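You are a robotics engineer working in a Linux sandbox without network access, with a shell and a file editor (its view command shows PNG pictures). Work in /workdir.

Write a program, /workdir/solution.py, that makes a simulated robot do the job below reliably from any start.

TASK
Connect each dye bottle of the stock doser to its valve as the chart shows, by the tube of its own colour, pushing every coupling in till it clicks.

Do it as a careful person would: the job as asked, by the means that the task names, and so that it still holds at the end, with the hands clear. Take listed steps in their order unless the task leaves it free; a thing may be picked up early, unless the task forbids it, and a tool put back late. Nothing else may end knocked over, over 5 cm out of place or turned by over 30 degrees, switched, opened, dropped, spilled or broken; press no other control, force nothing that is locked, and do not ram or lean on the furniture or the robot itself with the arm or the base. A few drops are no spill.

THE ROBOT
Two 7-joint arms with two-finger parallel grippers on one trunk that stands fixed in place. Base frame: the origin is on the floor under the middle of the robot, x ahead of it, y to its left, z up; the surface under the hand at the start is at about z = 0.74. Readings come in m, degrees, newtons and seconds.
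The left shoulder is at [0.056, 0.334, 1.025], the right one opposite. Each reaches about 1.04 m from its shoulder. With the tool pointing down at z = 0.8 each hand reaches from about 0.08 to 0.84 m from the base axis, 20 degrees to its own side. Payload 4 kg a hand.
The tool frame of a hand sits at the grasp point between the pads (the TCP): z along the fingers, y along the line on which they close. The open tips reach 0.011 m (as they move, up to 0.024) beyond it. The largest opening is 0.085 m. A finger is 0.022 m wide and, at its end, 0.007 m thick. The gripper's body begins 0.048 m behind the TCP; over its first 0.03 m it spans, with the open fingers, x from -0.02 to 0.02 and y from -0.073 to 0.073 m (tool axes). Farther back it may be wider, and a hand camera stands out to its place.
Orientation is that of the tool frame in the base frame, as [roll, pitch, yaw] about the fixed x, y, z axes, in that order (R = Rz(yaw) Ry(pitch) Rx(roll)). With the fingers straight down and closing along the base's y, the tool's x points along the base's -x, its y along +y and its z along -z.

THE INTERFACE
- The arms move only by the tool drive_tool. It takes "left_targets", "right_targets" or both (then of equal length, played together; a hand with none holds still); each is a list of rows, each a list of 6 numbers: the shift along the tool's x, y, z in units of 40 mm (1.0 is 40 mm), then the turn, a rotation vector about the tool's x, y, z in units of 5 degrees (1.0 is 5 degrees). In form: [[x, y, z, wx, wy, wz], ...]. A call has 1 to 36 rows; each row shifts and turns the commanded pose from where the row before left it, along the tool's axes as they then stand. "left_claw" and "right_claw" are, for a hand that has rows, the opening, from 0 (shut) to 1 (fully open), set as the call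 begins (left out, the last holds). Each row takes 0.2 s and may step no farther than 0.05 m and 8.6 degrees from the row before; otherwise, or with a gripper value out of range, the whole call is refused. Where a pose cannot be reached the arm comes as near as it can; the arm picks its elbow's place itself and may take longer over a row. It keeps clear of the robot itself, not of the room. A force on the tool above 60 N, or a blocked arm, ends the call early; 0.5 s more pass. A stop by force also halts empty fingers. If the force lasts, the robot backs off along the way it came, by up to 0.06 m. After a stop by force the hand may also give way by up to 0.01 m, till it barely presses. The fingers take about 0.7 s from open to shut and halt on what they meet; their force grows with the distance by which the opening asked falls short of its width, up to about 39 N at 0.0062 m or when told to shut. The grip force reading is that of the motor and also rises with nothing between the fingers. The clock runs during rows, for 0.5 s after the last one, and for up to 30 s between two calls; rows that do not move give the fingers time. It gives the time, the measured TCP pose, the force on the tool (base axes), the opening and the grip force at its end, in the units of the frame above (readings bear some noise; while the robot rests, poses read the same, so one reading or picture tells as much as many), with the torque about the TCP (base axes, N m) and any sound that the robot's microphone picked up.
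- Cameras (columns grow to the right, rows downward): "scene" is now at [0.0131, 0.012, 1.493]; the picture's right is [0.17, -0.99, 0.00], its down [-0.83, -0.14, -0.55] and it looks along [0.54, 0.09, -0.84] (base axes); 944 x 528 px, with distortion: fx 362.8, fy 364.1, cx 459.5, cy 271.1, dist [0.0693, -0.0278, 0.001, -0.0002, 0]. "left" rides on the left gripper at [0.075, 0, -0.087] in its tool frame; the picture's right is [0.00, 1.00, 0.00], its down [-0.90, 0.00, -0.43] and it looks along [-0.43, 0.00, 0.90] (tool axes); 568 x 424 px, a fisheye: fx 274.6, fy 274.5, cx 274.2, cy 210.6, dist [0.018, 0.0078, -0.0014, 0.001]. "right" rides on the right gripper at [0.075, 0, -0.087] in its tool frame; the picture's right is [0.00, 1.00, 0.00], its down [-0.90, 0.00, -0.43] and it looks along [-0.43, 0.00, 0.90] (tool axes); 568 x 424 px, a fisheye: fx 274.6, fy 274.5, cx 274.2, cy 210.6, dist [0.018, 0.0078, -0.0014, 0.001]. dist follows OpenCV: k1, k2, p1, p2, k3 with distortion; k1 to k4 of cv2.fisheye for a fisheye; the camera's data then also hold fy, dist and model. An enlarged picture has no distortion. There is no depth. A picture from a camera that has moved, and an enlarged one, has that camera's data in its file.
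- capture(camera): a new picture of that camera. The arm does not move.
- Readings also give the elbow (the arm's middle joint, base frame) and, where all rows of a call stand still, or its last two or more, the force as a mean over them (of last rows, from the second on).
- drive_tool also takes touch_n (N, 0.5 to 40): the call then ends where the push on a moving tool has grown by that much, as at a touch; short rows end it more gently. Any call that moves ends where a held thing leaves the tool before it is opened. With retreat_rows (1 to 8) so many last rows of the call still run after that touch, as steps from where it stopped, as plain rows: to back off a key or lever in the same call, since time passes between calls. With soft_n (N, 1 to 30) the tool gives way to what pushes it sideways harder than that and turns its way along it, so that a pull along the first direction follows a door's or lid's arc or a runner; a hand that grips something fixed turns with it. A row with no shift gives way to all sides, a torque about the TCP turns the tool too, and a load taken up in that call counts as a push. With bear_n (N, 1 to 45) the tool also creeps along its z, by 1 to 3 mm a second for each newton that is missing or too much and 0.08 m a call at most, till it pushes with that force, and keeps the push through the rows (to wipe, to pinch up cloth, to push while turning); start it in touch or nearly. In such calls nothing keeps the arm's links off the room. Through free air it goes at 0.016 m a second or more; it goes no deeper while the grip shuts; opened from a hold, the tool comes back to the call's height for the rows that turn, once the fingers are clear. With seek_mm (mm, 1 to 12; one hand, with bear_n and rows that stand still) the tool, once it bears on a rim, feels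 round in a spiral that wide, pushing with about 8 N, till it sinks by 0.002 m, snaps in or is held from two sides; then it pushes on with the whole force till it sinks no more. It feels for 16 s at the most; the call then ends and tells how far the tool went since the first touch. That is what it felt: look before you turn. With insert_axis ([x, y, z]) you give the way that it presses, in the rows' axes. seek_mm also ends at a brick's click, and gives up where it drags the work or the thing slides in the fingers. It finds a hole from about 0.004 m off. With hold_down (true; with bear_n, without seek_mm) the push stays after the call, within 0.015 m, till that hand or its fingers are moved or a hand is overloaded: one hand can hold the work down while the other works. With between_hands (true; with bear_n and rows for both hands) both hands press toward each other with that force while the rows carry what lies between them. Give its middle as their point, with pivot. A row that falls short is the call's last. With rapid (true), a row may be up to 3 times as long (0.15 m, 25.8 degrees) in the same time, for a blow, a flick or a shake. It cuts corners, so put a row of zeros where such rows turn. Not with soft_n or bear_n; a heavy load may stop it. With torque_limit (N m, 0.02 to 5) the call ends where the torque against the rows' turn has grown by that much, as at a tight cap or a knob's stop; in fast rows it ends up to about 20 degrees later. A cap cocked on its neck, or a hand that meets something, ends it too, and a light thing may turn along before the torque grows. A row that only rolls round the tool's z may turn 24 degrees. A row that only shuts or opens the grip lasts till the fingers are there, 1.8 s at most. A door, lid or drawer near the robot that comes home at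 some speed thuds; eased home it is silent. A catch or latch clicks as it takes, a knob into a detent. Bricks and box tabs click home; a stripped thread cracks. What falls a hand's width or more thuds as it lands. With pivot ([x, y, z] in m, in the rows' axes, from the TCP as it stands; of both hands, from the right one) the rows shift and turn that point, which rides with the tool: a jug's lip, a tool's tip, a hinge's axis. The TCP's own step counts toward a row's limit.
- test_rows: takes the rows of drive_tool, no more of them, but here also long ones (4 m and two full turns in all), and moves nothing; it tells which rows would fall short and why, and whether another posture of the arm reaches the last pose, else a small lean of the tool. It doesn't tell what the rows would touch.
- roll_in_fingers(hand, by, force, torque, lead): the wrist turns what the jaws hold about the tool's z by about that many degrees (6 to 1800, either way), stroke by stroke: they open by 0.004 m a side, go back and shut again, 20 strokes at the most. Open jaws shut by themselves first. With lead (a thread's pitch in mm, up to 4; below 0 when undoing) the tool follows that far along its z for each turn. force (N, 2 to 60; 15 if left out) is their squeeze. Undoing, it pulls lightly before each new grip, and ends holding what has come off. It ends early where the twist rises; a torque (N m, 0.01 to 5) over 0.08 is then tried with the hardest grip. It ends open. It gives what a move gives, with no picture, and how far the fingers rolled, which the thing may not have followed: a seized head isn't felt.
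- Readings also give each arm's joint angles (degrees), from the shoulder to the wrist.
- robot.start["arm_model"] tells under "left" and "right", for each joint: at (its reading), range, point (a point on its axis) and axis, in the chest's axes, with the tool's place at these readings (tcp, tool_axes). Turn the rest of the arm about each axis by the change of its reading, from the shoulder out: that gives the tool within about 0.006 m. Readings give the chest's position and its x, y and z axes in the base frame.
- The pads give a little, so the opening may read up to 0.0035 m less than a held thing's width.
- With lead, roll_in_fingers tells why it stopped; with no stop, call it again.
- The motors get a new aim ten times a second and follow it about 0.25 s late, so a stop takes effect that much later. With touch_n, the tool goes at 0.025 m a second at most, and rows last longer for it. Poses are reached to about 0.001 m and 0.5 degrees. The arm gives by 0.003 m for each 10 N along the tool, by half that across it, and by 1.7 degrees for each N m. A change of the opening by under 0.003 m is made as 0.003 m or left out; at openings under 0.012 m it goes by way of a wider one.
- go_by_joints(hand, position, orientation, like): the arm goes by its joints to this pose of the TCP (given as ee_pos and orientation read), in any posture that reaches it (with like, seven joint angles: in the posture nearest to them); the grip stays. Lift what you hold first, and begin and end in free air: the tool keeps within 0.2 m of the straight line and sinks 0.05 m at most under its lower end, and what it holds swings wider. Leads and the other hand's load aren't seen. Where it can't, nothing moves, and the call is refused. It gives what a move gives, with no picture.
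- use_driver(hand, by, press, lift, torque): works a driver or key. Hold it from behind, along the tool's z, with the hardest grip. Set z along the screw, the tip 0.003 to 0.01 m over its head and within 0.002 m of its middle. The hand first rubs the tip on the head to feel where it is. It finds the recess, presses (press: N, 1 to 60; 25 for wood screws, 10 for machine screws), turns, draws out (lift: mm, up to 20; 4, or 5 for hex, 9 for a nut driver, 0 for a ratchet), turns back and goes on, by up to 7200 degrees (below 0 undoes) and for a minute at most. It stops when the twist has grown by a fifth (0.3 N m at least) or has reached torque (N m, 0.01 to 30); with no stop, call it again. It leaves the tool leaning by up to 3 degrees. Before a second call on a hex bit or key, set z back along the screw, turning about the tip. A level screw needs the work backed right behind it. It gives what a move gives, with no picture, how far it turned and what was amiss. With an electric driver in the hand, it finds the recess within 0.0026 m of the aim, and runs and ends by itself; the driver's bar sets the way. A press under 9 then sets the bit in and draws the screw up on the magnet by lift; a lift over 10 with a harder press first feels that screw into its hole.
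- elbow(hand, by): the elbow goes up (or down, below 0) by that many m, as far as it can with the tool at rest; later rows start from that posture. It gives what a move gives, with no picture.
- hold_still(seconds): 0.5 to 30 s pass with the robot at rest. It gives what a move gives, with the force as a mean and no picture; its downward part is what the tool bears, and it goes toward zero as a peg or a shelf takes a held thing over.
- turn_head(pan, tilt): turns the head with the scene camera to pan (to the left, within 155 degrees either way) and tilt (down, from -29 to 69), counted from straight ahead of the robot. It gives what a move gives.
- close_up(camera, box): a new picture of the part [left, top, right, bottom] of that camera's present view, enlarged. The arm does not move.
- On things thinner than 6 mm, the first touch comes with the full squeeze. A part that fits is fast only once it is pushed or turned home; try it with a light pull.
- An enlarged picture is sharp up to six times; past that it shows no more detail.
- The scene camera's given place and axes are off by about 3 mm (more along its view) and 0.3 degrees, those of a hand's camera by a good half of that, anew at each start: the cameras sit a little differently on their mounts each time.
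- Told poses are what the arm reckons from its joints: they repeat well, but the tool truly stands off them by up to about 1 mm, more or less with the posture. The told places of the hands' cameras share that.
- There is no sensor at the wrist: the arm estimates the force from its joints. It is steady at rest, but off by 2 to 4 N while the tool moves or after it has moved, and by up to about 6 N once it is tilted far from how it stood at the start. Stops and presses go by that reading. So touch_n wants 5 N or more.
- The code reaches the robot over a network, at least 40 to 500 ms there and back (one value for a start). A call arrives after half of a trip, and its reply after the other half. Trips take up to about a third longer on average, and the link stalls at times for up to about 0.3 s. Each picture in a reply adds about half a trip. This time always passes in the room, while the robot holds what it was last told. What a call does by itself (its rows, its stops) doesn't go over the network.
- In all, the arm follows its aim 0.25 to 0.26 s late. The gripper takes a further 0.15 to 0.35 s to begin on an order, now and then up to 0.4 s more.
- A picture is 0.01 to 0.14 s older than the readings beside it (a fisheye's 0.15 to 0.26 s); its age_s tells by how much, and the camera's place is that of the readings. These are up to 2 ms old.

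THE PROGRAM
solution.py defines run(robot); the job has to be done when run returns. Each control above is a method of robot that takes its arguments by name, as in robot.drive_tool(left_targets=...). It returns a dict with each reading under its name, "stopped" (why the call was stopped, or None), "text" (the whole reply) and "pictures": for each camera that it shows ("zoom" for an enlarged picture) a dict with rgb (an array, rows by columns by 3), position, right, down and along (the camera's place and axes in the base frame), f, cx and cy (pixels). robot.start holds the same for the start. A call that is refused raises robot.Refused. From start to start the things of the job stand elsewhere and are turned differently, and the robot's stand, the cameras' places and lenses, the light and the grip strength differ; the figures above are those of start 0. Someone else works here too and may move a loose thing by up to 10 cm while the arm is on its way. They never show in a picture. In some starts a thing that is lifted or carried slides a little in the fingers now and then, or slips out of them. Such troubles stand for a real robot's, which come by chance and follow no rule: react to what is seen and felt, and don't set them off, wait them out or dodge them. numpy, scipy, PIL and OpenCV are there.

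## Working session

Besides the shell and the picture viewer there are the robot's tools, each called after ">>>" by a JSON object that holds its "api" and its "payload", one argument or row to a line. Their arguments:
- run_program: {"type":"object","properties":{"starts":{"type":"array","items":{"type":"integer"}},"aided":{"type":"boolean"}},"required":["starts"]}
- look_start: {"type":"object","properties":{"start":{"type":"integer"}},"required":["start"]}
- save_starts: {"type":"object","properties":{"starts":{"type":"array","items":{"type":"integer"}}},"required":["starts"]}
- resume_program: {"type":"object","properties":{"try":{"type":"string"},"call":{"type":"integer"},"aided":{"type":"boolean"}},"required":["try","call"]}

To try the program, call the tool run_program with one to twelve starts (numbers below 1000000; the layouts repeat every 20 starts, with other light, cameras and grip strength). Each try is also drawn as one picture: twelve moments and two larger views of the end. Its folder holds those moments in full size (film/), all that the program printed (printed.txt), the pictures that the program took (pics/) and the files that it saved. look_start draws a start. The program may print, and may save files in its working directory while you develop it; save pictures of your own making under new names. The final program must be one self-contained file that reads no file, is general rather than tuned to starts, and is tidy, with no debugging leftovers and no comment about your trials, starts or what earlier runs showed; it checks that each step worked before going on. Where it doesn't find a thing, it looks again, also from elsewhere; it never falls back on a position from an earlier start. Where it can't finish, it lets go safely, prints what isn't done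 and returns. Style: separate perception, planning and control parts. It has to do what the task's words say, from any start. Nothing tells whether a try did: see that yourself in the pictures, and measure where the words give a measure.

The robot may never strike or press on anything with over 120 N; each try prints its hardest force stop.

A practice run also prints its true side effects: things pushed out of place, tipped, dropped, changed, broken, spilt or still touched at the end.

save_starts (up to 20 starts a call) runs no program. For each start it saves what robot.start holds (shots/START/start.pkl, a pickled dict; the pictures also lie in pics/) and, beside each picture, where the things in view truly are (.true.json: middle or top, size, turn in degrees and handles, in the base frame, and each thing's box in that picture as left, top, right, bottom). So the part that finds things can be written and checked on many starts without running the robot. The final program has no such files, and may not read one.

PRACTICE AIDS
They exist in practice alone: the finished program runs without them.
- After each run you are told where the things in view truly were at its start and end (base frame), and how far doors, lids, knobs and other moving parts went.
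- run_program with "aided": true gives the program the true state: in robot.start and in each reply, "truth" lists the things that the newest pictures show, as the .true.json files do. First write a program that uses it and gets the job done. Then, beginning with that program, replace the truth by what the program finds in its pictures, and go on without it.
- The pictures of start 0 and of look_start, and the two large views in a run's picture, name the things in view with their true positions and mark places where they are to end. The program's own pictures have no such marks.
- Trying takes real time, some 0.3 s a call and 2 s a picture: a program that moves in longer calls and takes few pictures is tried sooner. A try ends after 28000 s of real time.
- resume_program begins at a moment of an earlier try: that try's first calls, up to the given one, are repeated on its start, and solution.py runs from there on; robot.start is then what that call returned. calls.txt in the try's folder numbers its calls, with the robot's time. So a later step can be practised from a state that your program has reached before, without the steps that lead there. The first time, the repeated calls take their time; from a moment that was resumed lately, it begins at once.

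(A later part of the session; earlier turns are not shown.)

```bash
cd /workdir; cat src/a_head.py src/e_plan.py
```

```text
"""Connect each dye bottle of the stock doser to its valve, as the chart shows.

Perception finds the doser, the chart, the couplings and the tubes in the pictures.
Planning picks grasps, places and paths.  Control moves the arms and checks each step.
Lengths are in metres, angles in degrees.
"""
from collections import Counter
from dataclasses import dataclass, replace
from functools import cached_property, partial

import cv2
import numpy as np
from scipy import ndimage
from scipy.optimize import least_squares
from scipy.spatial.transform import Rotation

UP = np.array([0.0, 0.0, 1.0])
TABLE_Z = 0.74
SIDES = {"left": 1, "right": -1}
COLOURS = ("red", "yellow", "blue", "black")

# The doser, in its own frame: to the left along its face, out from its face, up from the table.
BOTTLE_SLOTS = (0.210, 0.158, 0.106, 0.054)
VALVE_SLOTS = (-0.0655, -0.1135, -0.1615, -0.2095)
SLOTS = BOTTLE_SLOTS + VALVE_SLOTS
SOCKET_HEIGHT = 0.033
DOSER_BOXES = (
    ((-0.030, -0.120, 0.0), (0.240, 0.0, 0.068)),
    ((0.025, -0.115, 0.0), (0.240, -0.050, 0.146)),
    ((-0.240, -0.120, 0.0), (-0.028, 0.0, 0.092)),
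    ((-0.230, -0.105, 0.0), (-0.045, -0.050, 0.116)),
    ((-0.300, -0.400, 0.0), (0.300, -0.130, 0.290)),
)

# A coupling, measured along its axis from the middle of its body toward the pin.
BODY_RADIUS = 0.0085
FERRULE_RADIUS = 0.004
PIN_RADIUS = 0.003
FERRULE_END = -0.0215
BODY_REAR = -0.0135
BODY_FRONT = 0.0165
PIN_TIP = 0.0445
TUBE_RADIUS = 0.0025
TUBE_LENGTH = 0.53

# The gripper, in its tool frame, at narrow openings.
FULL_OPENING = 0.085
USUAL_OPENING = 0.030
FINGER_TIP = 0.024
PAD_HALF_WIDTH = 0.011
PAD_THICKNESS = 0.0075
BACKING_THICKNESS = 0.014
BACKING_SETBACK = 0.006


class Trouble(Exception):
    """A step did not work out."""


def unit(heading):
    """The level unit vector of a heading."""
    angle = np.radians(heading)
    return np.stack([np.cos(angle), np.sin(angle), np.zeros_like(angle)], -1)


def direction(heading, dip):
    """The unit vector of a heading that dips below the level."""
    angle = np.radians(dip)[..., None]
    return np.cos(angle) * unit(heading) - np.sin(angle) * UP


def wrap(angle):
    return (angle + 180.0) % 360.0 - 180.0


def heading_of(vector):
    return float(np.degrees(np.arctan2(vector[1], vector[0])))


def level_distance(one, other):
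    return np.linalg.norm(np.asarray(one)[..., :2] - np.asarray(other)[..., :2], axis=-1)


def grid(*axes):
    """All combinations of the given values, one in each row."""
    return np.stack(np.meshgrid(*axes, indexing="ij"), -1).reshape(-1, len(axes))


def span(low, high, step):
    return np.linspace(low, high, int(round((high - low) / step)) + 1)


def ramp(value, low, high):
    return np.clip((value - low) / (high - low), 0, 1).astype(np.float32)


def climb(score, start, steps, rounds=4):
    """Maximise a vectorised score on ever finer grids round the best point so far."""
    best, steps = np.array(start, float), np.array(steps, float)
    offsets = grid(*[np.arange(-2.0, 3.0) if step else [0.0] for step in steps])
    for _ in range(rounds):
        trials = best + offsets * steps
        values = score(trials)
        best, steps = trials[np.argmax(values)], steps / 2
    return best, float(values.max())


@dataclass(frozen=True)
class Pose:
    """A hand: its TCP, the heading of a held pin, and the fingers' lean toward and beside it."""
    position: np.ndarray
    heading: float
    lean: float = 0.0
    roll: float = 0.0

    @property
    def angles(self):
        return np.array([self.heading, self.lean, self.roll])

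    @cached_property
    def axes(self):
        turn = Rotation.from_euler("yxz", (-self.lean, self.roll, self.heading), degrees=True)
        return turn.as_matrix() * (-1, 1, -1)

    def world(self, local):
        return self.position + np.asarray(local) @ self.axes.T

    def local(self, world):
        return (np.asarray(world) - self.position) @ self.axes

    def moved(self, by):
        return replace(self, position=self.position + by)

    def raised_to(self, height):
        return self.moved((height - self.position[2]) * UP)

    def backed_off(self, distance):
        return self.moved(-distance * self.axes[:, 2])


@dataclass(frozen=True)
class Hold:
    """How a coupling sits in a hand: its middle in the tool frame, and the lean that levels it."""
    offset: np.ndarray
    lean: float

    def pose_for(self, centre, heading):
        """The hand's pose that puts the coupling level at this place."""
        pose = Pose(np.asarray(centre), heading, self.lean)
        return pose.moved(-pose.axes @ self.offset)

    def corrected(self, ahead, dip):
        """The hold of a coupling that lies farther ahead, and whose pin dips more."""
        shift = Pose(np.zeros(3), 0.0, self.lean).local((ahead, 0.0, 0.0))
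        return Hold(self.offset + shift, self.lean + dip)


# ----------------------------------------------------------------------------------------------
# Planning
# ----------------------------------------------------------------------------------------------

HOVER_Z = TABLE_Z + 0.125
CARRY_Z = TABLE_Z + 0.095
DRAG_Z = TABLE_Z + 0.045
APPROACH = 0.04
VIEW_GAP = 0.028
AIM_GAP = 0.010
ENTERED_GAP = -0.012
SEATED_GAP = BODY_FRONT - PIN_TIP
MOST_SETBACKS = 12
PARKED_JOINTS = [-62.0, 30.0, -70.0, 98.0, 28.0, 76.0, 125.0]
USUAL_HOLD = Hold(np.array([0.0, 0.0, FINGER_TIP - 0.0055]), 12.0)
REAR_HOLD = USUAL_HOLD.corrected(0.004, 0.0)

FINGERS = np.concatenate([grid([-x, 0.0, x], span(-y, y, 0.012), [z]) for x, y, z in (
    (0.011, 0.021, 0.024), (0.011, 0.027, 0.017), (0.011, 0.030, 0.0), (0.016, 0.042, -0.024),
    (0.020, 0.050, -0.044), (0.020, 0.062, -0.060), (0.020, 0.070, -0.076))])
WRIST = np.concatenate([0.045 * unit(np.arange(0.0, 360.0, 30.0)) + z * UP
                        for z in (-0.076, -0.11, -0.15, -0.2, -0.25)])
CAMERA = np.r_[grid([0.055, 0.10], [-0.02, 0.0, 0.02], [-0.068, -0.115]),
               grid([0.08], [-0.048, 0.0, 0.048], [-0.15, -0.19])]
GRIPPER = np.concatenate([FINGERS, WRIST, CAMERA])


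def parking(hand):
    """Where a hand waits, out of the head camera's view of the work."""
    return Pose(np.array([0.40, 0.48 * SIDES[hand], 1.02]), 45.0 * SIDES[hand])


def lookout(hand, doser):
    """Where a hand's camera looks over its own side of the table."""
    return Pose(doser.world((0.04 + 0.14 * SIDES[hand], 0.16, 0.23)), doser.heading)


class Reach:
    """Where an arm gets to with its elbow still bent; a stretched arm may get stuck."""
    MARGIN = 0.016

    def __init__(self, start, hand):
        model = start["arm_model"][hand]
        joints = np.array(model["point"])
        shoulder, elbow, wrist = joints[[1, 3, 5]]
        self.shoulder = start["chest position"] + shoulder @ np.array(start["chest axes"])
        self.length = np.linalg.norm(elbow - shoulder) + np.linalg.norm(wrist - elbow)
        self.hand_length = np.linalg.norm(model["tcp"] - wrist)

    def allows(self, poses):
        return all(np.linalg.norm(pose.backed_off(self.hand_length).position - self.shoulder)
                   < self.length - self.MARGIN for pose in poses)


def sweep(poses, step, turn):
    """Evenly spaced poses that lead from the first pose through all the others."""
    path = []
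    for start, end in zip(poses, poses[1:]):
        shift, swing = end.position - start.position, end.angles - start.angles
        count = int(max(np.linalg.norm(shift) / step, np.linalg.norm(swing) / turn)) + 1
        path += [Pose(start.position + shift * share, *(start.angles + swing * share))
                 for share in np.arange(1, count + 1) / count]
    return path


def clear_of(doser, plugged, poses, margin=0.005):
    """Whether the gripper keeps off the doser and the plugged couplings along these poses."""
    local = doser.local(np.concatenate([pose.world(GRIPPER)
                                        for pose in poses[:1] + sweep(poses, 0.01, 6.0)]))
    return not any(((local + margin > low) & (local - margin < high)).all(1).any()
                   for low, high in (*DOSER_BOXES, *map(plug_box, plugged)))


def view_poses(doser, reach, piece, heading):
    """Sets of three poses from which a hand's camera sees a piece from different sides."""
    for back, lean in ((0.0, 0.0), (0.025, 8.0), (0.05, 15.0)):
        for height in HOVER_Z + span(0.0, 0.06, 0.02):
            poses = [Pose(piece.at(ahead - back, aside), heading, lean).raised_to(height)
                     for ahead, aside in ((0.0, 0.06), (0.07, 0.0), (0.0, -0.06))]
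            if reach.allows(poses) and clear_of(doser, (), poses):
                yield poses
                break


def holding_poses(doser, plugged, slot):
    """Poses in which the other hand's shut fingers stand on the doser, well beside a socket."""
    side = np.sign(slot)
    for apart, lean in grid((0.17, 0.19, 0.21, 0.23), (15.0, 25.0)):
        place = slot - side * apart
        top = next(high[2] for low, high in DOSER_BOXES if low[0] <= place <= high[0])
        pose = Pose(doser.world((place, -0.02, top)), doser.heading, lean, side * lean)
        if clear_of(doser, plugged, [pose.backed_off(FINGER_TIP + 0.02)]):
            yield pose.backed_off(FINGER_TIP)


def opening_pose(doser, pose):
    """Where a hand that draws back from a pose first has room to open wide."""
    poses = pose.backed_off(0.015), pose.backed_off(APPROACH)
    return next((lifted for lifted in poses if clear_of(
        doser, (), [lifted.moved(aside * pose.axes[:, 1]) for aside in (-0.035, 0.035)], 0.0)),
        poses[-1].raised_to(max(poses[-1].position[2], HOVER_Z)))


@dataclass(frozen=True)
class Handle:
    """A round piece that the fingers can shut on, with the leans to try and what it costs."""
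    piece: Piece
    radius: float
    leans: tuple
    cost: float


@dataclass(frozen=True)
class Grasp:
    """Where and how wide the fingers go down on a handle."""
    handle: Handle
    pose: Pose
    opening: float
    cost: float

    def path(self, height):
        ready = self.pose.backed_off(APPROACH)
        return [ready.raised_to(max(height, ready.position[2])), ready, self.pose]


def hold_at(pose, piece):
    """How a piece sits in a hand that has shut on it at this pose."""
    return Hold(pose.local(piece.centre) * (1, 0, 1), pose.lean + piece.dip)


def pluggable(hold, slack=0.0):
    """Whether a coupling held so can be pushed home before the hand meets the doser."""
    return (-0.003 - slack < -hold.offset[0] < 0.007 + slack and 5 - 1500 * slack < hold.lean < 35
            and hold.offset[2] < FINGER_TIP - 0.0024 + slack)


def tube_handles(pieces):
    return [Handle(piece, TUBE_RADIUS, (0.0,), 0.6) for piece in pieces]


def coupling_handles(coupling, close):
    """The body, the pin, and the tube just behind the coupling."""
    behind = coupling.part(-0.045)
    return ([Handle(coupling.part(along), BODY_RADIUS, (12.0, 7.0, 0.0), 40 * abs(along))
             for along in (0.0, -0.003, -0.006, 0.002, 0.008, -0.011)]
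            + [Handle(coupling.part(along), PIN_RADIUS, (0.0,), 0.0) for along in (0.031, 0.036)]
            + tube_handles(piece for piece in close.pieces_like(behind, 0.01)
                           if piece.centre[2] < behind.centre[2] + 0.01))


def finger_room(pose, side, radius, beads):
    """How far beside a handle one finger best goes down, and what that costs; None if nowhere."""
    rooms = np.array([0.005, 0.0035, 0.0025, 0.0015])
    reach = np.array([(PAD_HALF_WIDTH, PAD_THICKNESS, FINGER_TIP),
                      (PAD_HALF_WIDTH, BACKING_THICKNESS, FINGER_TIP - BACKING_SETBACK)])
    corners = reach + (radius + rooms)[:, None, None] * (0, 1, 0)
    drops = -pose.axes[2] * (np.sign(-pose.axes[2, 0]), side, 1)
    lowest = pose.position[2] - (corners @ drops).max(1) - TABLE_Z
    if lowest.max() < 0.0004:
        return None
    local = pose.local(beads) * (1, side, 1)
    local = np.r_[local[local[:, 1] > 0], np.ones((3, 3))]
    beyond = np.c_[np.abs(local[:, 0]), local[:, 1:]] - corners[:, :, None]
    apart = np.linalg.norm(np.maximum(beyond, 0), axis=-1) + np.minimum(beyond.max(-1), 0)
    clearance = np.partition(apart.min(1), 2)[:, 2] - TUBE_RADIUS
    costs = (0.4 * ramp(clearance, 0.003, 0.0) + 4 * ramp(clearance, 0.0, -0.005)
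             + 0.5 * ramp(rooms, 0.005, 0.001) ** 2 + np.where(lowest < 0.0004, np.inf, 0))
    return rooms[np.argmin(costs)], costs.min()


def grasps_on(handle, heading, beads, coupling):
    """The ways to take a handle; those that serve to plug its coupling in cost less."""
    piece, grasps = handle.piece, []
    heading += wrap(piece.heading - heading)
    for lean, roll, depth in grid(handle.leans, (0, -12, 12, -22, 22),
                                  (0.0068, 0.0055, 0.004, 0.003, 0.002, 0.001)):
        pose = Pose(piece.centre, heading, lean - piece.dip, roll).backed_off(FINGER_TIP - depth)
        fingers = [finger_room(pose, side, handle.radius, beads) for side in (1, -1)]
        if None in fingers:
            continue
        (left, left_cost), (right, right_cost) = fingers
        plugs = handle.radius == BODY_RADIUS and pluggable(hold_at(pose, coupling))
        cost = (handle.cost + left_cost + right_cost + abs(roll) / 30 + 1.5 * (not plugs)
                + 0.7 * ramp(depth, 0.0056, 0.001) ** 2 + 0.01 * abs(lean - handle.leans[0]))
        grasps.append(Grasp(handle, pose.moved((left - right) / 2 * pose.axes[:, 1]),
                            max(2 * handle.radius + left + right, 0.012), cost))
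    return grasps


def ranked_grasps(close, handles, heading, failed, coupling=None):
    """All grasps on the handles, best first; those near the `failed` places fall behind."""
    grasps = []
    for handle in handles:
        centre, own = handle.piece.centre, None if handle.radius == TUBE_RADIUS else coupling
        again = sum(level_distance(centre, place) < 0.012 for place in failed)
        grasps += grasps_on(replace(handle, cost=handle.cost + 2 * again), heading,
                            close.beads(handle.piece, own), coupling)
    return sorted(grasps, key=lambda grasp: grasp.cost)


def socket_pose(doser, slot, hold, gap):
    """The hand's pose that holds the pin's tip this far before a socket."""
    return hold.pose_for(doser.socket(slot, PIN_TIP + gap), doser.heading)


def gap_at(doser, pose, hold):
    """How far before the doser's face a hand holds the pin's tip; below 0 inside a socket."""
    return doser.local(pose.world(hold.offset))[1] - PIN_TIP


def carry_path(doser, plugged, start, end):
    """A path over the table between two low poses that keeps off the doser, or None."""
    low = level_distance(start.position, end.position) < 0.07 and end.position[2] < DRAG_Z
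    height = DRAG_Z if low else CARRY_Z
    lifted, above = start.raised_to(max(height, start.position[2])), end.raised_to(height)
    for out in (0.0, 0.04, 0.08):
        via = [lifted.moved(out * doser.axes[1]), above.moved(out * doser.axes[1])] if out else []
        if clear_of(doser, plugged, [lifted, *via, above, end]):
            return [lifted, *via, above, end]
    return None


def hop(start, end):
    """A path that steps over any tube before a socket, which a level one would push along."""
    return [start.moved(0.03 * UP), end.moved(0.03 * UP), end]


@dataclass(frozen=True)
class Step:
    """A coupling to plug into a slot, or, with no slot, a piece to lay down near a goal.

    `slack` is the length of tube from the piece to the `anchor`, an end that is to stay put.
    `haul` is a point that the piece is first lifted to.
    """
    piece: Piece
    goal: np.ndarray
    key: tuple
    anchor: Coupling
    slack: float = TUBE_LENGTH
    slot: float = None
    haul: np.ndarray = None


def hand_choices(step, scene, misses):
    """Ways to begin a step, best first: a hand, its heading, and whether it goes on to the slot.

    While its other end lies loose, a coupling is rather passed on to the other hand than turned
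    the long way round, which would unroll the tube's bend and sweep that end off the table.
    """
    toward, choices = (step.piece.centre + step.goal)[1], []
    for hand, side in SIDES.items():
        for heading in wrap(step.piece.heading) + np.array([-360.0, 0.0, 360.0]):
            if not -120 < side * heading < 310:
                continue
            cost = (abs(heading) + 150 * (side * toward < 0) + 400 * misses[step.key, hand]
                    + 1000 * (abs(heading) > 190 and step.anchor in scene.loose))
            choices.append((cost + 500, hand, heading, False))
            if step.slot:
                choices.append((cost, hand, heading, True))
    return [choice[1:] for choice in sorted(choices)]


def open_piece(scene, doser, table, end, along):
    """A piece of an end's tube that the fingers get at, about so far from the end; and how far."""
    trace = scene.traces[end]
    points, ways = trace[2:-2], trace[:-4] - trace[4:]
    lengths = 0.005 * np.arange(2, len(trace) - 2)
    others = [other for other in scene.traces if other.colour != end.colour]
    near = np.concatenate([np.ones((1, 3))] + [scene.traces[other] for other in others]
                          + [other.at(span(-0.02, 0.04, 0.005)) for other in scene.traces])
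    room = level_distance(points[:, None], near).min(1)
    costs = (np.abs(lengths - along) + 0.15 * ramp(room, 0.022, 0.008)
             + ramp(doser.local(points)[:, 1], 0.08, 0.04)
             + ramp(table.depth(points), -0.025, -0.07))
    best = np.argmin(costs)
    askew = wrap(2 * (heading_of(ways[best]) - doser.heading)) / 2
    return Piece(end.colour, points[best], doser.heading + askew), lengths[best]


def open_table(doser, end, along):
    """A free part of the table to take a piece to, so that an end so far behind it follows."""
    places = doser.world([(VALVE_SLOTS[-1] - 0.06, 0.2, 0.0), (BOTTLE_SLOTS[1], 0.22, 0.0)])
    return min(places, key=lambda place: abs(level_distance(place, end) - along - 0.14))


def draw_step(scene, doser, table, end, key, setbacks):
    """Draw an end that can't be taken into the open, by its tube."""
    piece, along = open_piece(scene, doser, table, end, 0.04 + 0.02 * setbacks[key])
    partner = scene.partner(end)
    goal = (open_table(doser, end.centre, along) if partner in scene.plugged.values() else
            piece.centre + 0.1 * unit(heading_of(doser.world((0.0, 0.19, 0.0)) - piece.centre)))
    return Step(piece, goal, key, partner, TUBE_LENGTH - along)


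def fetch_step(scene, doser, table, end, key, setbacks):
    """Fetch a tube's far end into the open, by what shows of the tube from this end.

    An end that hangs over the table's edge is hauled up, as high as the tube allows.
    """
    trace = scene.traces[end]
    piece, along = open_piece(scene, doser, table, end,
                              0.005 * len(trace) - 0.06 - 0.015 * setbacks[key])
    step = Step(piece, open_table(doser, trace[-1], TUBE_LENGTH - along), key, end, along + 0.03)
    if end in scene.loose or table.depth(trace[-1]) > -0.04:
        return step
    haul = doser.local(end.centre)[0], 0.08, 0.95 * level_distance(piece.centre, end.centre)
    return replace(step, goal=doser.world((VALVE_SLOTS[-1] - 0.1, 0.07, 0.0)),
                   haul=doser.world(haul))


def first_slot(scene, doser, end, free):
    """The nearer socket for an end; but the valve, if the way there would shove the other end.

    A tube that is pulled by its bend pushes its other end on, and the table ends near the bottles.
    """
    slot = min(free, key=lambda slot: level_distance(doser.socket(slot), end.centre))
    bend = scene.traces[end][:50][-1]
    pull = level_distance(bend, doser.socket(slot, BODY_FRONT)) - level_distance(bend, end.centre)
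    return min(free) if pull > 0.02 else slot


def next_steps(scene, doser, table, links, setbacks):
    """What can be done next, best first; a step falls behind by its setbacks, and is then dropped.

    Short links come first, so that later tubes pass round them.  An end that has to wait is first
    moved away from the sockets.
    """
    steps = []
    for turn, colour in enumerate(sorted(links, key=lambda key: links[key][0] - links[key][1])):
        free = [slot for slot in links[colour] if slot not in scene.plugged]
        loose = sorted((end for end in scene.loose if end.colour == colour),
                       key=lambda end: doser.local(end.centre)[1])
        for index, end in enumerate(loose):
            key, rank, partner = (colour, len(free), index), 4 * turn + index, scene.partner(end)
            left, out, _ = doser.local(end.centre)
            if steps and out < 0.08 and abs(left) < 0.27:
                goal = doser.world((left, 0.15, 0.0))
                steps.append((3.5, Step(end, goal, (*key, "clear"), partner)))
            slot = first_slot(scene, doser, end, free)
            steps.append((rank, Step(end, doser.socket(slot), (*key, "plug"), partner, slot=slot)))
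            if len(scene.traces[end]) > 8:
                step = draw_step(scene, doser, table, end, (*key, "draw"), setbacks)
                steps.append((rank + 2.6, step))
        for end in scene.ends(colour):
            lost = scene.partner(end) is None
            if len(scene.traces[end]) > 8 and (lost or loose and end not in loose):
                step = fetch_step(scene, doser, table, end, (colour, "fetch"), setbacks)
                steps.append((4 * turn + (1.0 if lost or step.haul is not None else 5.0), step))
    steps.sort(key=lambda item: item[0] + setbacks[item[1].key])
    return [step for _, step in steps if setbacks[step.key] < MOST_SETBACKS]


def resting_places(step, scene, doser, table, near, headings):
    """Places where a step's piece can be laid down with room for the fingers, best first."""
    view, piece = scene.view, step.piece
    taken = view.tubes(scene.loose) | ~view.valid
    for point in scene.traces.get(piece, np.zeros((0, 3)))[:24]:
        taken &= level_distance(view.points, point) > 0.005
    for other in scene.loose:
        if other is not piece:
            taken |= other.covers(view.points, 0.0) | (
                level_distance(view.points, other.at(0.033)) < 0.007)
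    room = np.float32(ndimage.distance_transform_edt(~taken) * view.step)
    spots = doser.world(grid(span(-0.4, 0.34, 0.006), span(0.07, 0.45, 0.006), [BODY_RADIUS]))
    inside = table.depth(spots)
    spots, inside = spots[inside > 0], inside[inside > 0]
    places = []
    for heading in headings:
        def room_at(*alongs):
            return np.min([view.read(room, spots + along * unit(heading)) for along in alongs], 0)

        costs = (level_distance(spots, near) + 0.03 * ramp(inside, 0.03, 0.0)
                 + 0.5 * np.maximum((near - spots) @ unit(heading), 0)
                 + 0.1 * ramp(doser.local(spots)[:, 1], 0.11, 0.07)
                 + 0.06 * ramp(room_at(-0.008, 0.008), 0.036, 0.022)
                 + 0.3 * ramp(room_at(-0.008, 0.008), 0.024, 0.008)
                 + 0.03 * ramp(room_at(-0.03, 0.025, 0.04), 0.015, 0.003))
        if step.anchor:
            costs += 10 * np.maximum(
                level_distance(spots, step.anchor.centre) - 0.85 * step.slack, 0)
        places += [(cost, Piece(piece.colour, spot, heading)) for cost, spot in zip(costs, spots)]
    return [place for _, place in sorted(places, key=lambda item: item[0])]
```

```bash
cd /workdir; cat src/f_ctl.py src/g_job.py
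```

```text
# ----------------------------------------------------------------------------------------------
# Control
# ----------------------------------------------------------------------------------------------

class Arms:
    """Moves the hands along poses, and keeps the latest readings."""

    def __init__(self, robot):
        self.robot, self.reading = robot, robot.start
        self.headings = dict.fromkeys(SIDES, 0.0)
        self.reach = {hand: Reach(robot.start, hand) for hand in SIDES}
        self.free_force, self.clicked = np.zeros(3), False

    def note(self, reading):
        self.reading = reading
        self.clicked |= any(sound in reading["text"] for sound in ("snap", "click"))
        return reading

    def axes(self, hand):
        return Rotation.from_euler("xyz", self.reading[f"{hand}_orientation"],
                                   degrees=True).as_matrix()

    def pose(self, hand):
        axes, last = self.axes(hand), self.headings[hand]
        heading = last + wrap(heading_of(axes[:, 1]) - 90 - last)
        lean, roll = np.degrees(np.arcsin([axes[:, 2] @ unit(heading), axes[2, 1]]))
        return Pose(np.array(self.reading[f"{hand}_ee_pos"], float), heading, lean, roll)

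    def width(self, hand):
        return self.reading[f"{hand}_width"]

    def holds(self, hand):
        return self.reading[f"{hand}_grip_force"] > 8 and self.width(hand) > 0.002

    def tare(self, hand):
        """Count the hand's load, and listen for a click, from here on."""
        self.free_force, self.clicked = np.array(self.reading[f"{hand}_contact_force"]), False

    def load(self, hand):
        return self.reading[f"{hand}_contact_force"] - self.free_force

    def _rows(self, hand, path, most_turn=8.0):
        position, axes, rows = self.pose(hand).position, self.axes(hand), []
        for pose in path:
            turn = Rotation.from_matrix(axes.T @ pose.axes).as_rotvec(degrees=True)
            parts = int(np.linalg.norm(turn) / most_turn) + 1
            rows.append(np.r_[(pose.position - position) @ axes / 0.04, turn / parts / 5].tolist())
            rows += [[0.0, 0.0, 0.0, *rows[-1][3:]]] * (parts - 1)
            position, axes = pose.position, pose.axes
        return rows

    def drive(self, hand, rows, opening=None, **options):
        if opening is not None:
            options[f"{hand}_claw"] = float(opening / FULL_OPENING)
        return self.note(self.robot.drive_tool(**{f"{hand}_targets": rows}, **options))

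    def rest(self):
        self.note(self.robot.hold_still(seconds=0.5))

    def reaches(self, hand, poses):
        if not self.reach[hand].allows(poses):
            return False
        rows = self._rows(hand, sweep([self.pose(hand), *poses], 0.25, 45.0), 180.0)
        return "every row is in reach" in self.robot.test_rows(**{f"{hand}_targets": rows})["text"]

    def go(self, hand, *poses, step=0.035, turn=6.5, opening=None, **options):
        """Move through the poses until something stops the hand; gives the last reply."""
        path = sweep([self.pose(hand), *poses], step, turn)
        for first in range(0, len(path), 24):
            part = path[first:first + 24]
            reply = self.drive(hand, self._rows(hand, part)[:36], opening, **options)
            self.headings[hand] = (self.headings[hand] + part[-1].heading) / 2
            self.headings[hand] = self.pose(hand).heading
            if reply["stopped"] or np.linalg.norm(self.pose(hand).position
                                                  - part[-1].position) > 0.012:
                break
        return reply

    def move(self, hand, *poses, **options):
        """Move through the poses in free air, and check that the hand arrived."""
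        for path in (poses, poses[-1:]):
            stopped = self.go(hand, *path, **options)["stopped"]
            if stopped:
                raise Trouble(f"the {hand} arm was stopped: {stopped}")
            now = self.pose(hand)
            if (np.linalg.norm(now.position - poses[-1].position) < 0.002
                    and abs(now.heading - poses[-1].heading) < 1.0):
                return
        if np.linalg.norm(now.position - poses[-1].position) > 0.008:
            raise Trouble(f"the {hand} hand did not reach its goal")

    def grip(self, hand, opening):
        self.drive(hand, [[0.0] * 6] * 2, opening)

    def nudge(self, hand, shift, turn, pivot):
        """Shift the commanded pose by one short row, and turn it about a point of the tool."""
        row = np.array([shift / 0.04, turn / 5]) @ self.axes(hand)
        return self.drive(hand, [row.ravel().tolist()], pivot=[float(value) for value in pivot])

    def feel_for_hole(self, hand, way):
        self.drive(hand, [[0.0] * 6], bear_n=10, seek_mm=6,
                   insert_axis=(way @ self.axes(hand)).tolist())

    def bear_down(self, hand, force):
        """Press down on what the hand touches, and keep pressing while the other hand works."""
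        self.drive(hand, [[0.0] * 6] * 6, bear_n=force, hold_down=True,
                   insert_axis=(-UP @ self.axes(hand)).tolist())

    def settle(self, hand):
        """Bring a hand that is high in free air to its waiting place, with the elbow out."""
        goal = parking(hand)
        orientation = Rotation.from_matrix(goal.axes).as_euler("xyz", degrees=True)
        self.note(self.robot.go_by_joints(hand=hand, position=goal.position.tolist(),
                                          orientation=orientation.tolist(), like=PARKED_JOINTS))
        self.headings[hand] = goal.heading

    def park(self, hand, **options):
        """Lift a hand and take it to its waiting place; False if something stops it."""
        pose, goal = self.pose(hand), parking(hand)
        raised = pose.raised_to(max(pose.position[2], HOVER_Z))
        back = unit(heading_of(goal.position - raised.position))
        if self.go(hand, raised, raised.moved(0.04 * back + 0.06 * UP), goal, **options)["stopped"]:
            return False
        if (np.abs(np.subtract(self.reading[f"{hand}_joint angles"], PARKED_JOINTS)).max() > 60
                or level_distance(self.pose(hand).position, goal.position) > 0.02):
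            self.settle(hand)
        return True


class Eyes:
    """Takes pictures, and corrects the cameras' told places."""

    def __init__(self, robot, arms):
        self.robot, self.arms = robot, arms
        self.offsets = {camera: np.zeros(3) for camera in ("scene", *SIDES)}
        self.standoffs = dict.fromkeys(self.offsets, 0.0)
        self.overview = None

    def _picture(self, camera, data):
        axes = np.eye(3) if camera == "scene" else self.arms.axes(camera)
        return Picture(data, axes @ self.offsets[camera])

    def look(self, camera):
        self.arms.rest()
        picture = self._picture(camera, self.robot.capture(camera=camera)["pictures"][camera])
        picture.position -= self.standoffs[camera] * picture.axes[:, 2]
        return picture

    def zoom(self, camera, box):
        reply = self.robot.close_up(camera=camera, box=box)
        return self._picture(camera, reply["pictures"]["zoom"])

    def turn_head(self, pan, tilt):
        self.arms.note(self.robot.turn_head(pan=pan, tilt=tilt))
        self.overview = self.look("scene")

    def zoom_scene(self, points):
        return self.zoom("scene", self.overview.box(points))

    def zoom_fingers(self, hand, box=(194, 200, 354, 360)):
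        """A picture along the fingers, by which the hand's camera is also centred anew."""
        self.arms.rest()
        picture, pose = self.zoom(hand, list(box)), self.arms.pose(hand)
        aside = camera_aside(picture, pose)
        self.offsets[hand][1] += aside
        picture.position += aside * pose.axes[:, 1]
        return picture


class Job:
    """Plugs in one coupling after another, and looks the table over before each."""
    ROUNDS = 30
    SNAG_FORCE = 14
    PUSH_FORCE = 28
    HARD_PUSH_FORCE = 35
    HOLDING_FORCE = 25
    ROCKS = ((1.5, 0), (1.5, 1.2), (1.5, -1.2), (3, 0), (0, 1.5), (0, -1.5),
             (-1.5, 0), (3, 1.5), (3, -1.5), (4.5, 0), (-3, 0), (0, 0))

    def __init__(self, robot):
        self.arms = Arms(robot)
        self.eyes = Eyes(robot, self.arms)
        self.troubles = Trouble, robot.Refused
        self.doser = self.table = self.scene = self.held = None
        self.links, self.plugged, self.unseated = {}, {}, {}
        self.setbacks, self.misses, self.failed_grasps = Counter(), Counter(), []

    def run(self):
        for hand in SIDES:
            self.arms.settle(hand)
        self.find_doser()
        self.measure_doser()
        self.survey()
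        for _ in range(self.ROUNDS):
            if not self.missing() or not self.work():
                return
            self.survey()

    def missing(self):
        """What is still to be plugged in."""
        if not self.links:
            return ["all tubes"]
        return [f"the {colour} tube at its {end}" for colour, slots in self.links.items()
                for end, slot in zip(("bottle", "valve"), slots)
                if slot not in self.plugged or slot in self.unseated]

    # Looking

    def find_doser(self):
        """Find the doser with the head camera, and read which sockets belong together."""
        for pan, tilt in ((-4, 54), (-25, 48), (20, 48), (0, 38), (-50, 50), (45, 50)):
            self.eyes.turn_head(pan, tilt)
            for guess in guess_dosers(self.eyes.overview)[:3]:
                picture = self.eyes.zoom_scene(guess.world(
                    [(left, *rest) for left in (-0.27, 0.27) for rest in ((0, 0), (-0.26, 0.26))]))
                doser, count = fit_doser([picture], guess, SLOTS, 0.012)
                if count < 4:
                    continue
                slots, chart = read_sockets(picture, doser), read_chart(picture, doser)
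                links = {colour: (slots.get(colour), slots.get(chart.get(colour)))
                         for colour in COLOURS}
                if {slot for pair in links.values() for slot in pair} == set(SLOTS):
                    self.doser, self.links = doser, links
                    return
        raise Trouble("the doser and its chart were not found")

    def measure_doser(self):
        """Look at the sockets from close by, and line the head camera up with the hands."""
        pictures = []
        for hand, slots in (("left", BOTTLE_SLOTS), ("right", VALVE_SLOTS)):
            middle, heading = np.mean(slots), self.doser.heading
            self.arms.move(hand, Pose(self.doser.world((middle, 0.13, 0.16)), heading),
                           opening=USUAL_OPENING)
            pictures.append(self.eyes.zoom_fingers(hand, (164, 170, 384, 330)))
            self.arms.park(hand)
        doser, count = fit_doser(pictures, self.doser, SLOTS, 0.016)
        if count >= 2:
            self.eyes.offsets["scene"] += (doser.x - self.doser.x, doser.y - self.doser.y, 0)
            self.doser = doser

    def table_picture(self, doser):
        return self.eyes.zoom_scene(doser.world(
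            [(0.33, 0, 0.06), (-0.42, 0, 0.06), (0.33, 0.38, 0), (-0.42, 0.34, 0)]))

    def doser_guesses(self):
        yield self.doser
        yield from guess_dosers(self.eyes.look("scene"))[:2]

    def follow_doser(self):
        """A picture of the table, by whose open sockets a doser that has shifted is placed anew."""
        free = [slot for slot in SLOTS if slot not in self.plugged]
        for guess in self.doser_guesses():
            picture = self.table_picture(guess)
            doser, count = fit_doser([picture], guess, free, 0.018)
            if count >= min(len(free), 2):
                if any(level_distance(doser.socket(slot), self.doser.socket(slot)) > 0.004
                       for slot in free):
                    self.doser = doser
                return picture
        return self.table_picture(self.doser)

    def table_view(self, picture):
        hands = [self.arms.pose(hand).world(FINGERS) for hand in SIDES]
        return table_view(picture, self.doser, self.plugged, hands, self.table)

    def survey(self):
        """Look the table over with the head camera, and with the hands' where an end is missing."""
        picture = self.follow_doser()
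        for slot in list(self.plugged):
            if find_hole(picture, self.doser, slot, 0.003) is not None:
                del self.plugged[slot]
                self.unseated.pop(slot, None)
        views = [self.table_view(picture)]
        self.scene = read_scene(views, self.doser, self.plugged)
        for hand in SIDES:
            if len(self.scene.traces) == len(SLOTS):
                break
            self.arms.go(hand, lookout(hand, self.doser), opening=USUAL_OPENING)
            views.append(self.table_view(self.eyes.look(hand)))
            self.arms.park(hand)
            self.scene = read_scene(views, self.doser, self.plugged)
        if self.table is None:
            self.table = known_table(self.scene, self.doser)

    def look_closely(self, hand, piece, poses):
        """The surroundings of a piece, seen from three sides with a hand's camera."""
        views = []
        if poses[0].position[1] * SIDES[hand] < poses[-1].position[1] * SIDES[hand]:
            poses = poses[::-1]
        self.arms.go(hand, poses[0].moved(0.04 * UP), opening=USUAL_OPENING)
        for pose in poses:
            self.arms.move(hand, pose)
            picture = self.eyes.look(hand)
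            blockers = [self.arms.pose(hand).world(FINGERS), *doser_blockers(self.doser, ())]
            views.append(TableView(picture, piece.centre, 0.115, 0.0006, blockers))
        close = CloseView(views, piece.centre)
        self.eyes.standoffs[hand] += 0.6 * close.sink
        return close

    # Deciding

    def work(self):
        """Do the best step that a hand can get at; False if there is none."""
        for slot in self.unseated:
            if self.setbacks[slot] < 4:
                self.setbacks[slot] += 1
                self.press_home(slot)
                return True
        for step in next_steps(self.scene, self.doser, self.table, self.links, self.setbacks):
            choice = self.choose_hand(step)
            if choice is None:
                continue
            try:
                self.do(step, *choice)
            except self.troubles:
                self.setbacks[step.key] += 1.1
                self.let_go(choice[0])
            self.setbacks[step.key] += 0.4 if isinstance(step.piece, Coupling) else 2.0
            self.withdraw(choice[0])
            return True
        return False

    def choose_hand(self, step):
        """A hand and the poses to look at a piece from, and whether it gets to the slot too."""
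        doser, piece = self.doser, step.piece
        for hand, heading, direct in hand_choices(step, self.scene, self.misses):
            path = [USUAL_HOLD.pose_for(piece.centre, heading + 5 * np.sign(heading))]
            if direct:
                path += [socket_pose(doser, step.slot, USUAL_HOLD, VIEW_GAP).raised_to(CARRY_Z),
                         socket_pose(doser, step.slot, USUAL_HOLD, SEATED_GAP - 0.02)]
            for poses in view_poses(doser, self.arms.reach[hand], piece, heading):
                if self.arms.reaches(hand, poses + path):
                    return hand, poses, direct
        return None

    def choose_grasp(self, hand, step, grasps):
        """The best grasp that keeps off the doser; a crowded one only after setbacks."""
        height, setbacks, refusals = self.arms.pose(hand).position[2], self.setbacks[step.key], 0
        for grasp in grasps:
            if refusals > 5 or grasp.cost > 3.3 + min(setbacks, 4):
                break
            path = grasp.path(height)
            if clear_of(self.doser, self.plugged, path) and self.arms.reach[hand].allows(path):
                if self.arms.reaches(hand, path):
                    return grasp
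                refusals += 1
        self.misses[step.key, hand] += refusals > 0
        raise Trouble(f"there is no room for the fingers at the {step.piece.colour} tube's end")

    def do(self, step, hand, poses, direct):
        """Pick a piece up, and plug it in or lay it where that will go better."""
        doser, seen, heading = self.doser, step.piece, poses[0].heading
        close, coupling = self.look_closely(hand, seen, poses), None
        if isinstance(seen, Coupling):
            coupling = close.coupling_like(seen)
            if coupling is None:
                raise Trouble(f"the {seen.colour} coupling is not where it was seen")
            handles = coupling_handles(coupling, close)
        else:
            handles = tube_handles(close.pieces_like(seen, 0.03))
        grasp = self.choose_grasp(
            hand, step, ranked_grasps(close, handles, heading, self.failed_grasps, coupling))
        self.pick(hand, grasp)
        hold = hold_at(self.arms.pose(hand), coupling or grasp.handle.piece)
        self.held = step, hold
        if step.haul is not None:
            self.arms.go(hand, grasp.pose.raised_to(CARRY_Z),
                         replace(grasp.pose, position=step.haul), touch_n=self.SNAG_FORCE)
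        if not step.slot:
            self.lay_down(hand, step.goal, [grasp.pose.heading])
        elif not direct:
            side = np.sign(heading - doser.heading)
            self.lay_down(hand, (coupling.centre + doser.socket(step.slot, 0.15)) / 2,
                          [doser.heading + side * turn for turn in (20, 45)])
        elif grasp.handle.radius == BODY_RADIUS and pluggable(hold, 0.001):
            self.plug_in(hand, step, hold)
        else:
            self.lay_down(hand, coupling.centre, [grasp.pose.heading])

    # Acting

    def pick(self, hand, grasp):
        """Shut the fingers on a grasp's handle."""
        arms, piece = self.arms, grasp.handle.piece
        above, ready, pose = grasp.path(arms.pose(hand).position[2])
        self.failed_grasps.append(piece.centre)
        arms.move(hand, above, ready, opening=grasp.opening)
        arms.move(hand, pose.backed_off(0.02))
        arms.go(hand, pose, step=0.003, touch_n=7)
        if arms.pose(hand).local(piece.centre)[2] > FINGER_TIP + 0.0005:
            raise Trouble(f"the fingers landed on something beside the {piece.colour} tube's end")
        arms.grip(hand, 0.0)
        if not -0.0035 < arms.width(hand) - 2 * grasp.handle.radius < 0.0012:
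            raise Trouble(f"the fingers did not shut cleanly on the {piece.colour} tube's end")
        self.failed_grasps.pop()

    def carry(self, hand, goal):
        path = carry_path(self.doser, self.plugged, self.arms.pose(hand), goal)
        if path is None:
            raise Trouble("there is no clear way past the doser")
        width = self.arms.width(hand)
        self.arms.move(hand, *path, step=0.03, turn=5.0, touch_n=self.SNAG_FORCE)
        if self.arms.width(hand) < width - 0.003:
            raise Trouble("the held end slipped out of the fingers")

    def lay_down(self, hand, near, headings):
        """Lay the held piece on a free part of the table near a point, and let go."""
        arms, refused = self.arms, []
        step, hold = self.held
        for place in resting_places(step, self.scene, self.doser, self.table, near, headings):
            if any(level_distance(place.centre, other) < 0.03 for other in refused):
                continue
            pose = hold.pose_for(place.centre, place.heading)
            path = carry_path(self.doser, self.plugged, arms.pose(hand), pose)
            if path and arms.reaches(hand, path):
                self.carry(hand, pose.moved(0.012 * UP))
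                arms.go(hand, pose, step=0.003, touch_n=7)
                self.release(hand)
                return
            refused.append(place.centre)
        raise Trouble(f"there is no place to lay the {step.piece.colour} tube's end")

    def release(self, hand):
        self.arms.grip(hand, self.arms.width(hand) + 0.01)
        self.held = None

    def let_go(self, hand):
        """After a mishap, put down what the hand holds: on a free place, or else right below."""
        arms = self.arms
        if self.held and arms.holds(hand):
            piece, pose = self.held[0].piece, arms.pose(hand)
            try:
                self.lay_down(hand, (piece.centre + pose.position) / 2, [pose.heading])
                return
            except self.troubles:
                arms.go(hand, arms.pose(hand).raised_to(TABLE_Z + FINGER_TIP + 0.003),
                        step=0.003, touch_n=7)
        self.release(hand)

    def withdraw(self, hand):
        """Take the empty hand away, opening it wide; if a tube hangs on it, go back and turn."""
        arms = self.arms
        low = opening_pose(self.doser, arms.pose(hand))
        high = low.raised_to(max(low.position[2], HOVER_Z))
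        arms.go(hand, low, touch_n=self.SNAG_FORCE)
        for turn in (-50, 50, -100, 0):
            if arms.park(hand, opening=FULL_OPENING, touch_n=self.SNAG_FORCE):
                return
            arms.go(hand, high, low, touch_n=2 * self.SNAG_FORCE)
            arms.go(hand, replace(high, heading=high.heading + turn), touch_n=self.SNAG_FORCE)
        raise Trouble(f"a tube hangs on the {hand} hand")

    def check_hold(self, hand, hold, colour):
        """A picture along the fingers, and the hold as it shows it."""
        picture = self.eyes.zoom_fingers(hand)
        return picture, hold.corrected(*read_hold(picture, self.arms.pose(hand), hold, colour))

    def plug_in(self, hand, step, hold):
        """Carry the held coupling to its socket, push it home and let go."""
        arms, colour, slot = self.arms, step.piece.colour, step.slot
        self.carry(hand, socket_pose(self.doser, slot, hold, VIEW_GAP))
        picture, hold = self.check_hold(hand, hold, colour)
        self.held = step, hold
        if not pluggable(hold, 0.003):
            raise Trouble(f"the {colour} coupling slid in the fingers")
        doser, _ = fit_doser([picture], self.doser, [slot], 0.008)
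        arms.move(hand, *hop(arms.pose(hand), socket_pose(doser, slot, hold, AIM_GAP)), step=0.009)
        arms.tare(hand)
        if self.enter(hand, doser, slot, hold):
            self.push_home(hand, hold, self.PUSH_FORCE)
        self.leave_in(hand, slot)
        self.release(hand)

    def enter(self, hand, doser, slot, hold):
        """Put the pin into its socket, feeling for the hole if it meets the rim."""
        arms = self.arms
        arms.go(hand, socket_pose(doser, slot, hold, ENTERED_GAP), step=0.002, touch_n=10)
        if gap_at(doser, arms.pose(hand), hold) > ENTERED_GAP + 0.003:
            arms.feel_for_hole(hand, unit(doser.heading))
        return gap_at(doser, arms.pose(hand), hold) < ENTERED_GAP + 0.007

    def push_home(self, hand, hold, most_force):
        """Push along the pin till it clicks, or will go no farther.

        So that the pin doesn't jam, the hand gives way to sideways forces and leans against the
        wrist's give.  Where the pin sticks, the hand rocks it about its tip as the push grows.
        """
        arms, (left, out, _) = self.arms, self.doser.axes
        rocks, rock = [yaw * UP - lean * left for lean, yaw in self.ROCKS], np.zeros(3)
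        force, push, tilt = np.zeros(3), 0.0, np.zeros(3)
        for _ in range(45):
            limit, before = most_force - len(rocks), rock
            if push > limit:
                rock = rocks.pop(0)
            shift = (0.0002 * (force - (force @ out) * out) - 0.002 * (push < limit + 4) * out
                     + np.cross(np.radians(rock - before), 0.035 * out))
            turn = rock - 0.05 * push * left - tilt
            reply = arms.nudge(hand, shift, turn, hold.offset)
            force, tilt = arms.load(hand), tilt + turn
            push = max(force @ out, 0.0)
            if (arms.clicked or reply["stopped"] or (push > most_force and not rocks)
                    or gap_at(self.doser, arms.pose(hand), hold) < SEATED_GAP - 0.01):
                break
        arms.nudge(hand, 0.0004 * push * out - np.cross(np.radians(rock), 0.035 * out), -tilt,
                   hold.offset)

    def comes_out(self, hand, hold):
        """Draw an unclicked coupling back with a light pull; False if it sticks in its socket."""
        pose = self.arms.pose(hand)
        back = (VIEW_GAP - gap_at(self.doser, pose, hold)) * self.doser.axes[1]
        return not self.arms.go(hand, pose.moved(back), step=0.001, touch_n=10)["stopped"]

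    def leave_in(self, hand, slot):
        """Note that the held coupling is in its socket, or else draw it back for a new try."""
        arms, (step, hold) = self.arms, self.held
        self.unseated.pop(slot, None)
        self.plugged.pop(slot, None)
        clicked = arms.clicked
        if not clicked and self.comes_out(hand, hold):
            raise Trouble(f"the {step.piece.colour} coupling did not go home")
        self.plugged[slot], self.held = step.piece.colour, None
        if not clicked:
            self.unseated[slot] = arms.pose(hand).world(hold.offset)

    def hold_doser(self, hand, slot):
        """Keep the doser from sliding, if the hand gets to a place for that."""
        arms = self.arms
        for pose in holding_poses(self.doser, self.plugged, slot):
            if arms.reaches(hand, [pose.backed_off(0.12), pose]):
                arms.move(hand, pose.backed_off(0.12), opening=0.0)
                arms.move(hand, pose.backed_off(0.02), touch_n=self.SNAG_FORCE)
                arms.go(hand, pose, step=0.003, touch_n=7)
                arms.bear_down(hand, self.HOLDING_FORCE)
                return

    def press_home(self, slot):
        """Take an unseated coupling anew, and push while the other hand holds the doser."""
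        arms, pose = self.arms, REAR_HOLD.pose_for(self.unseated[slot], self.doser.heading)
        hand, helper = ("left", "right") if slot > 0 else ("right", "left")
        end = self.scene.plugged[slot]
        try:
            arms.move(hand, pose.backed_off(0.12), opening=2 * BODY_RADIUS + 0.012)
            arms.move(hand, pose.backed_off(0.025), touch_n=self.SNAG_FORCE)
            arms.tare(hand)
            arms.move(hand, pose, step=0.003, touch_n=10)
            self.hold_doser(helper, slot)
            arms.grip(hand, 0.0)
            if abs(arms.width(hand) - 2 * BODY_RADIUS) < 0.003:
                self.held = Step(end, end.centre, (), self.scene.partner(end)), REAR_HOLD
                self.push_home(hand, REAR_HOLD, self.HARD_PUSH_FORCE)
                self.leave_in(hand, slot)
        except self.troubles:
            self.setbacks[slot] += 0.5
        arms.go(helper, arms.pose(helper).backed_off(0.1))
        arms.park(helper)
        self.let_go(hand)
        self.withdraw(hand)


def run(robot):
    job = Job(robot)
    try:
        job.run()
    except job.troubles as trouble:
        print(f"Stopped: {trouble}.")
    missing = job.missing()
    print(f"Not done: {', '.join(missing)}." if missing else "All four tubes are connected.")
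```

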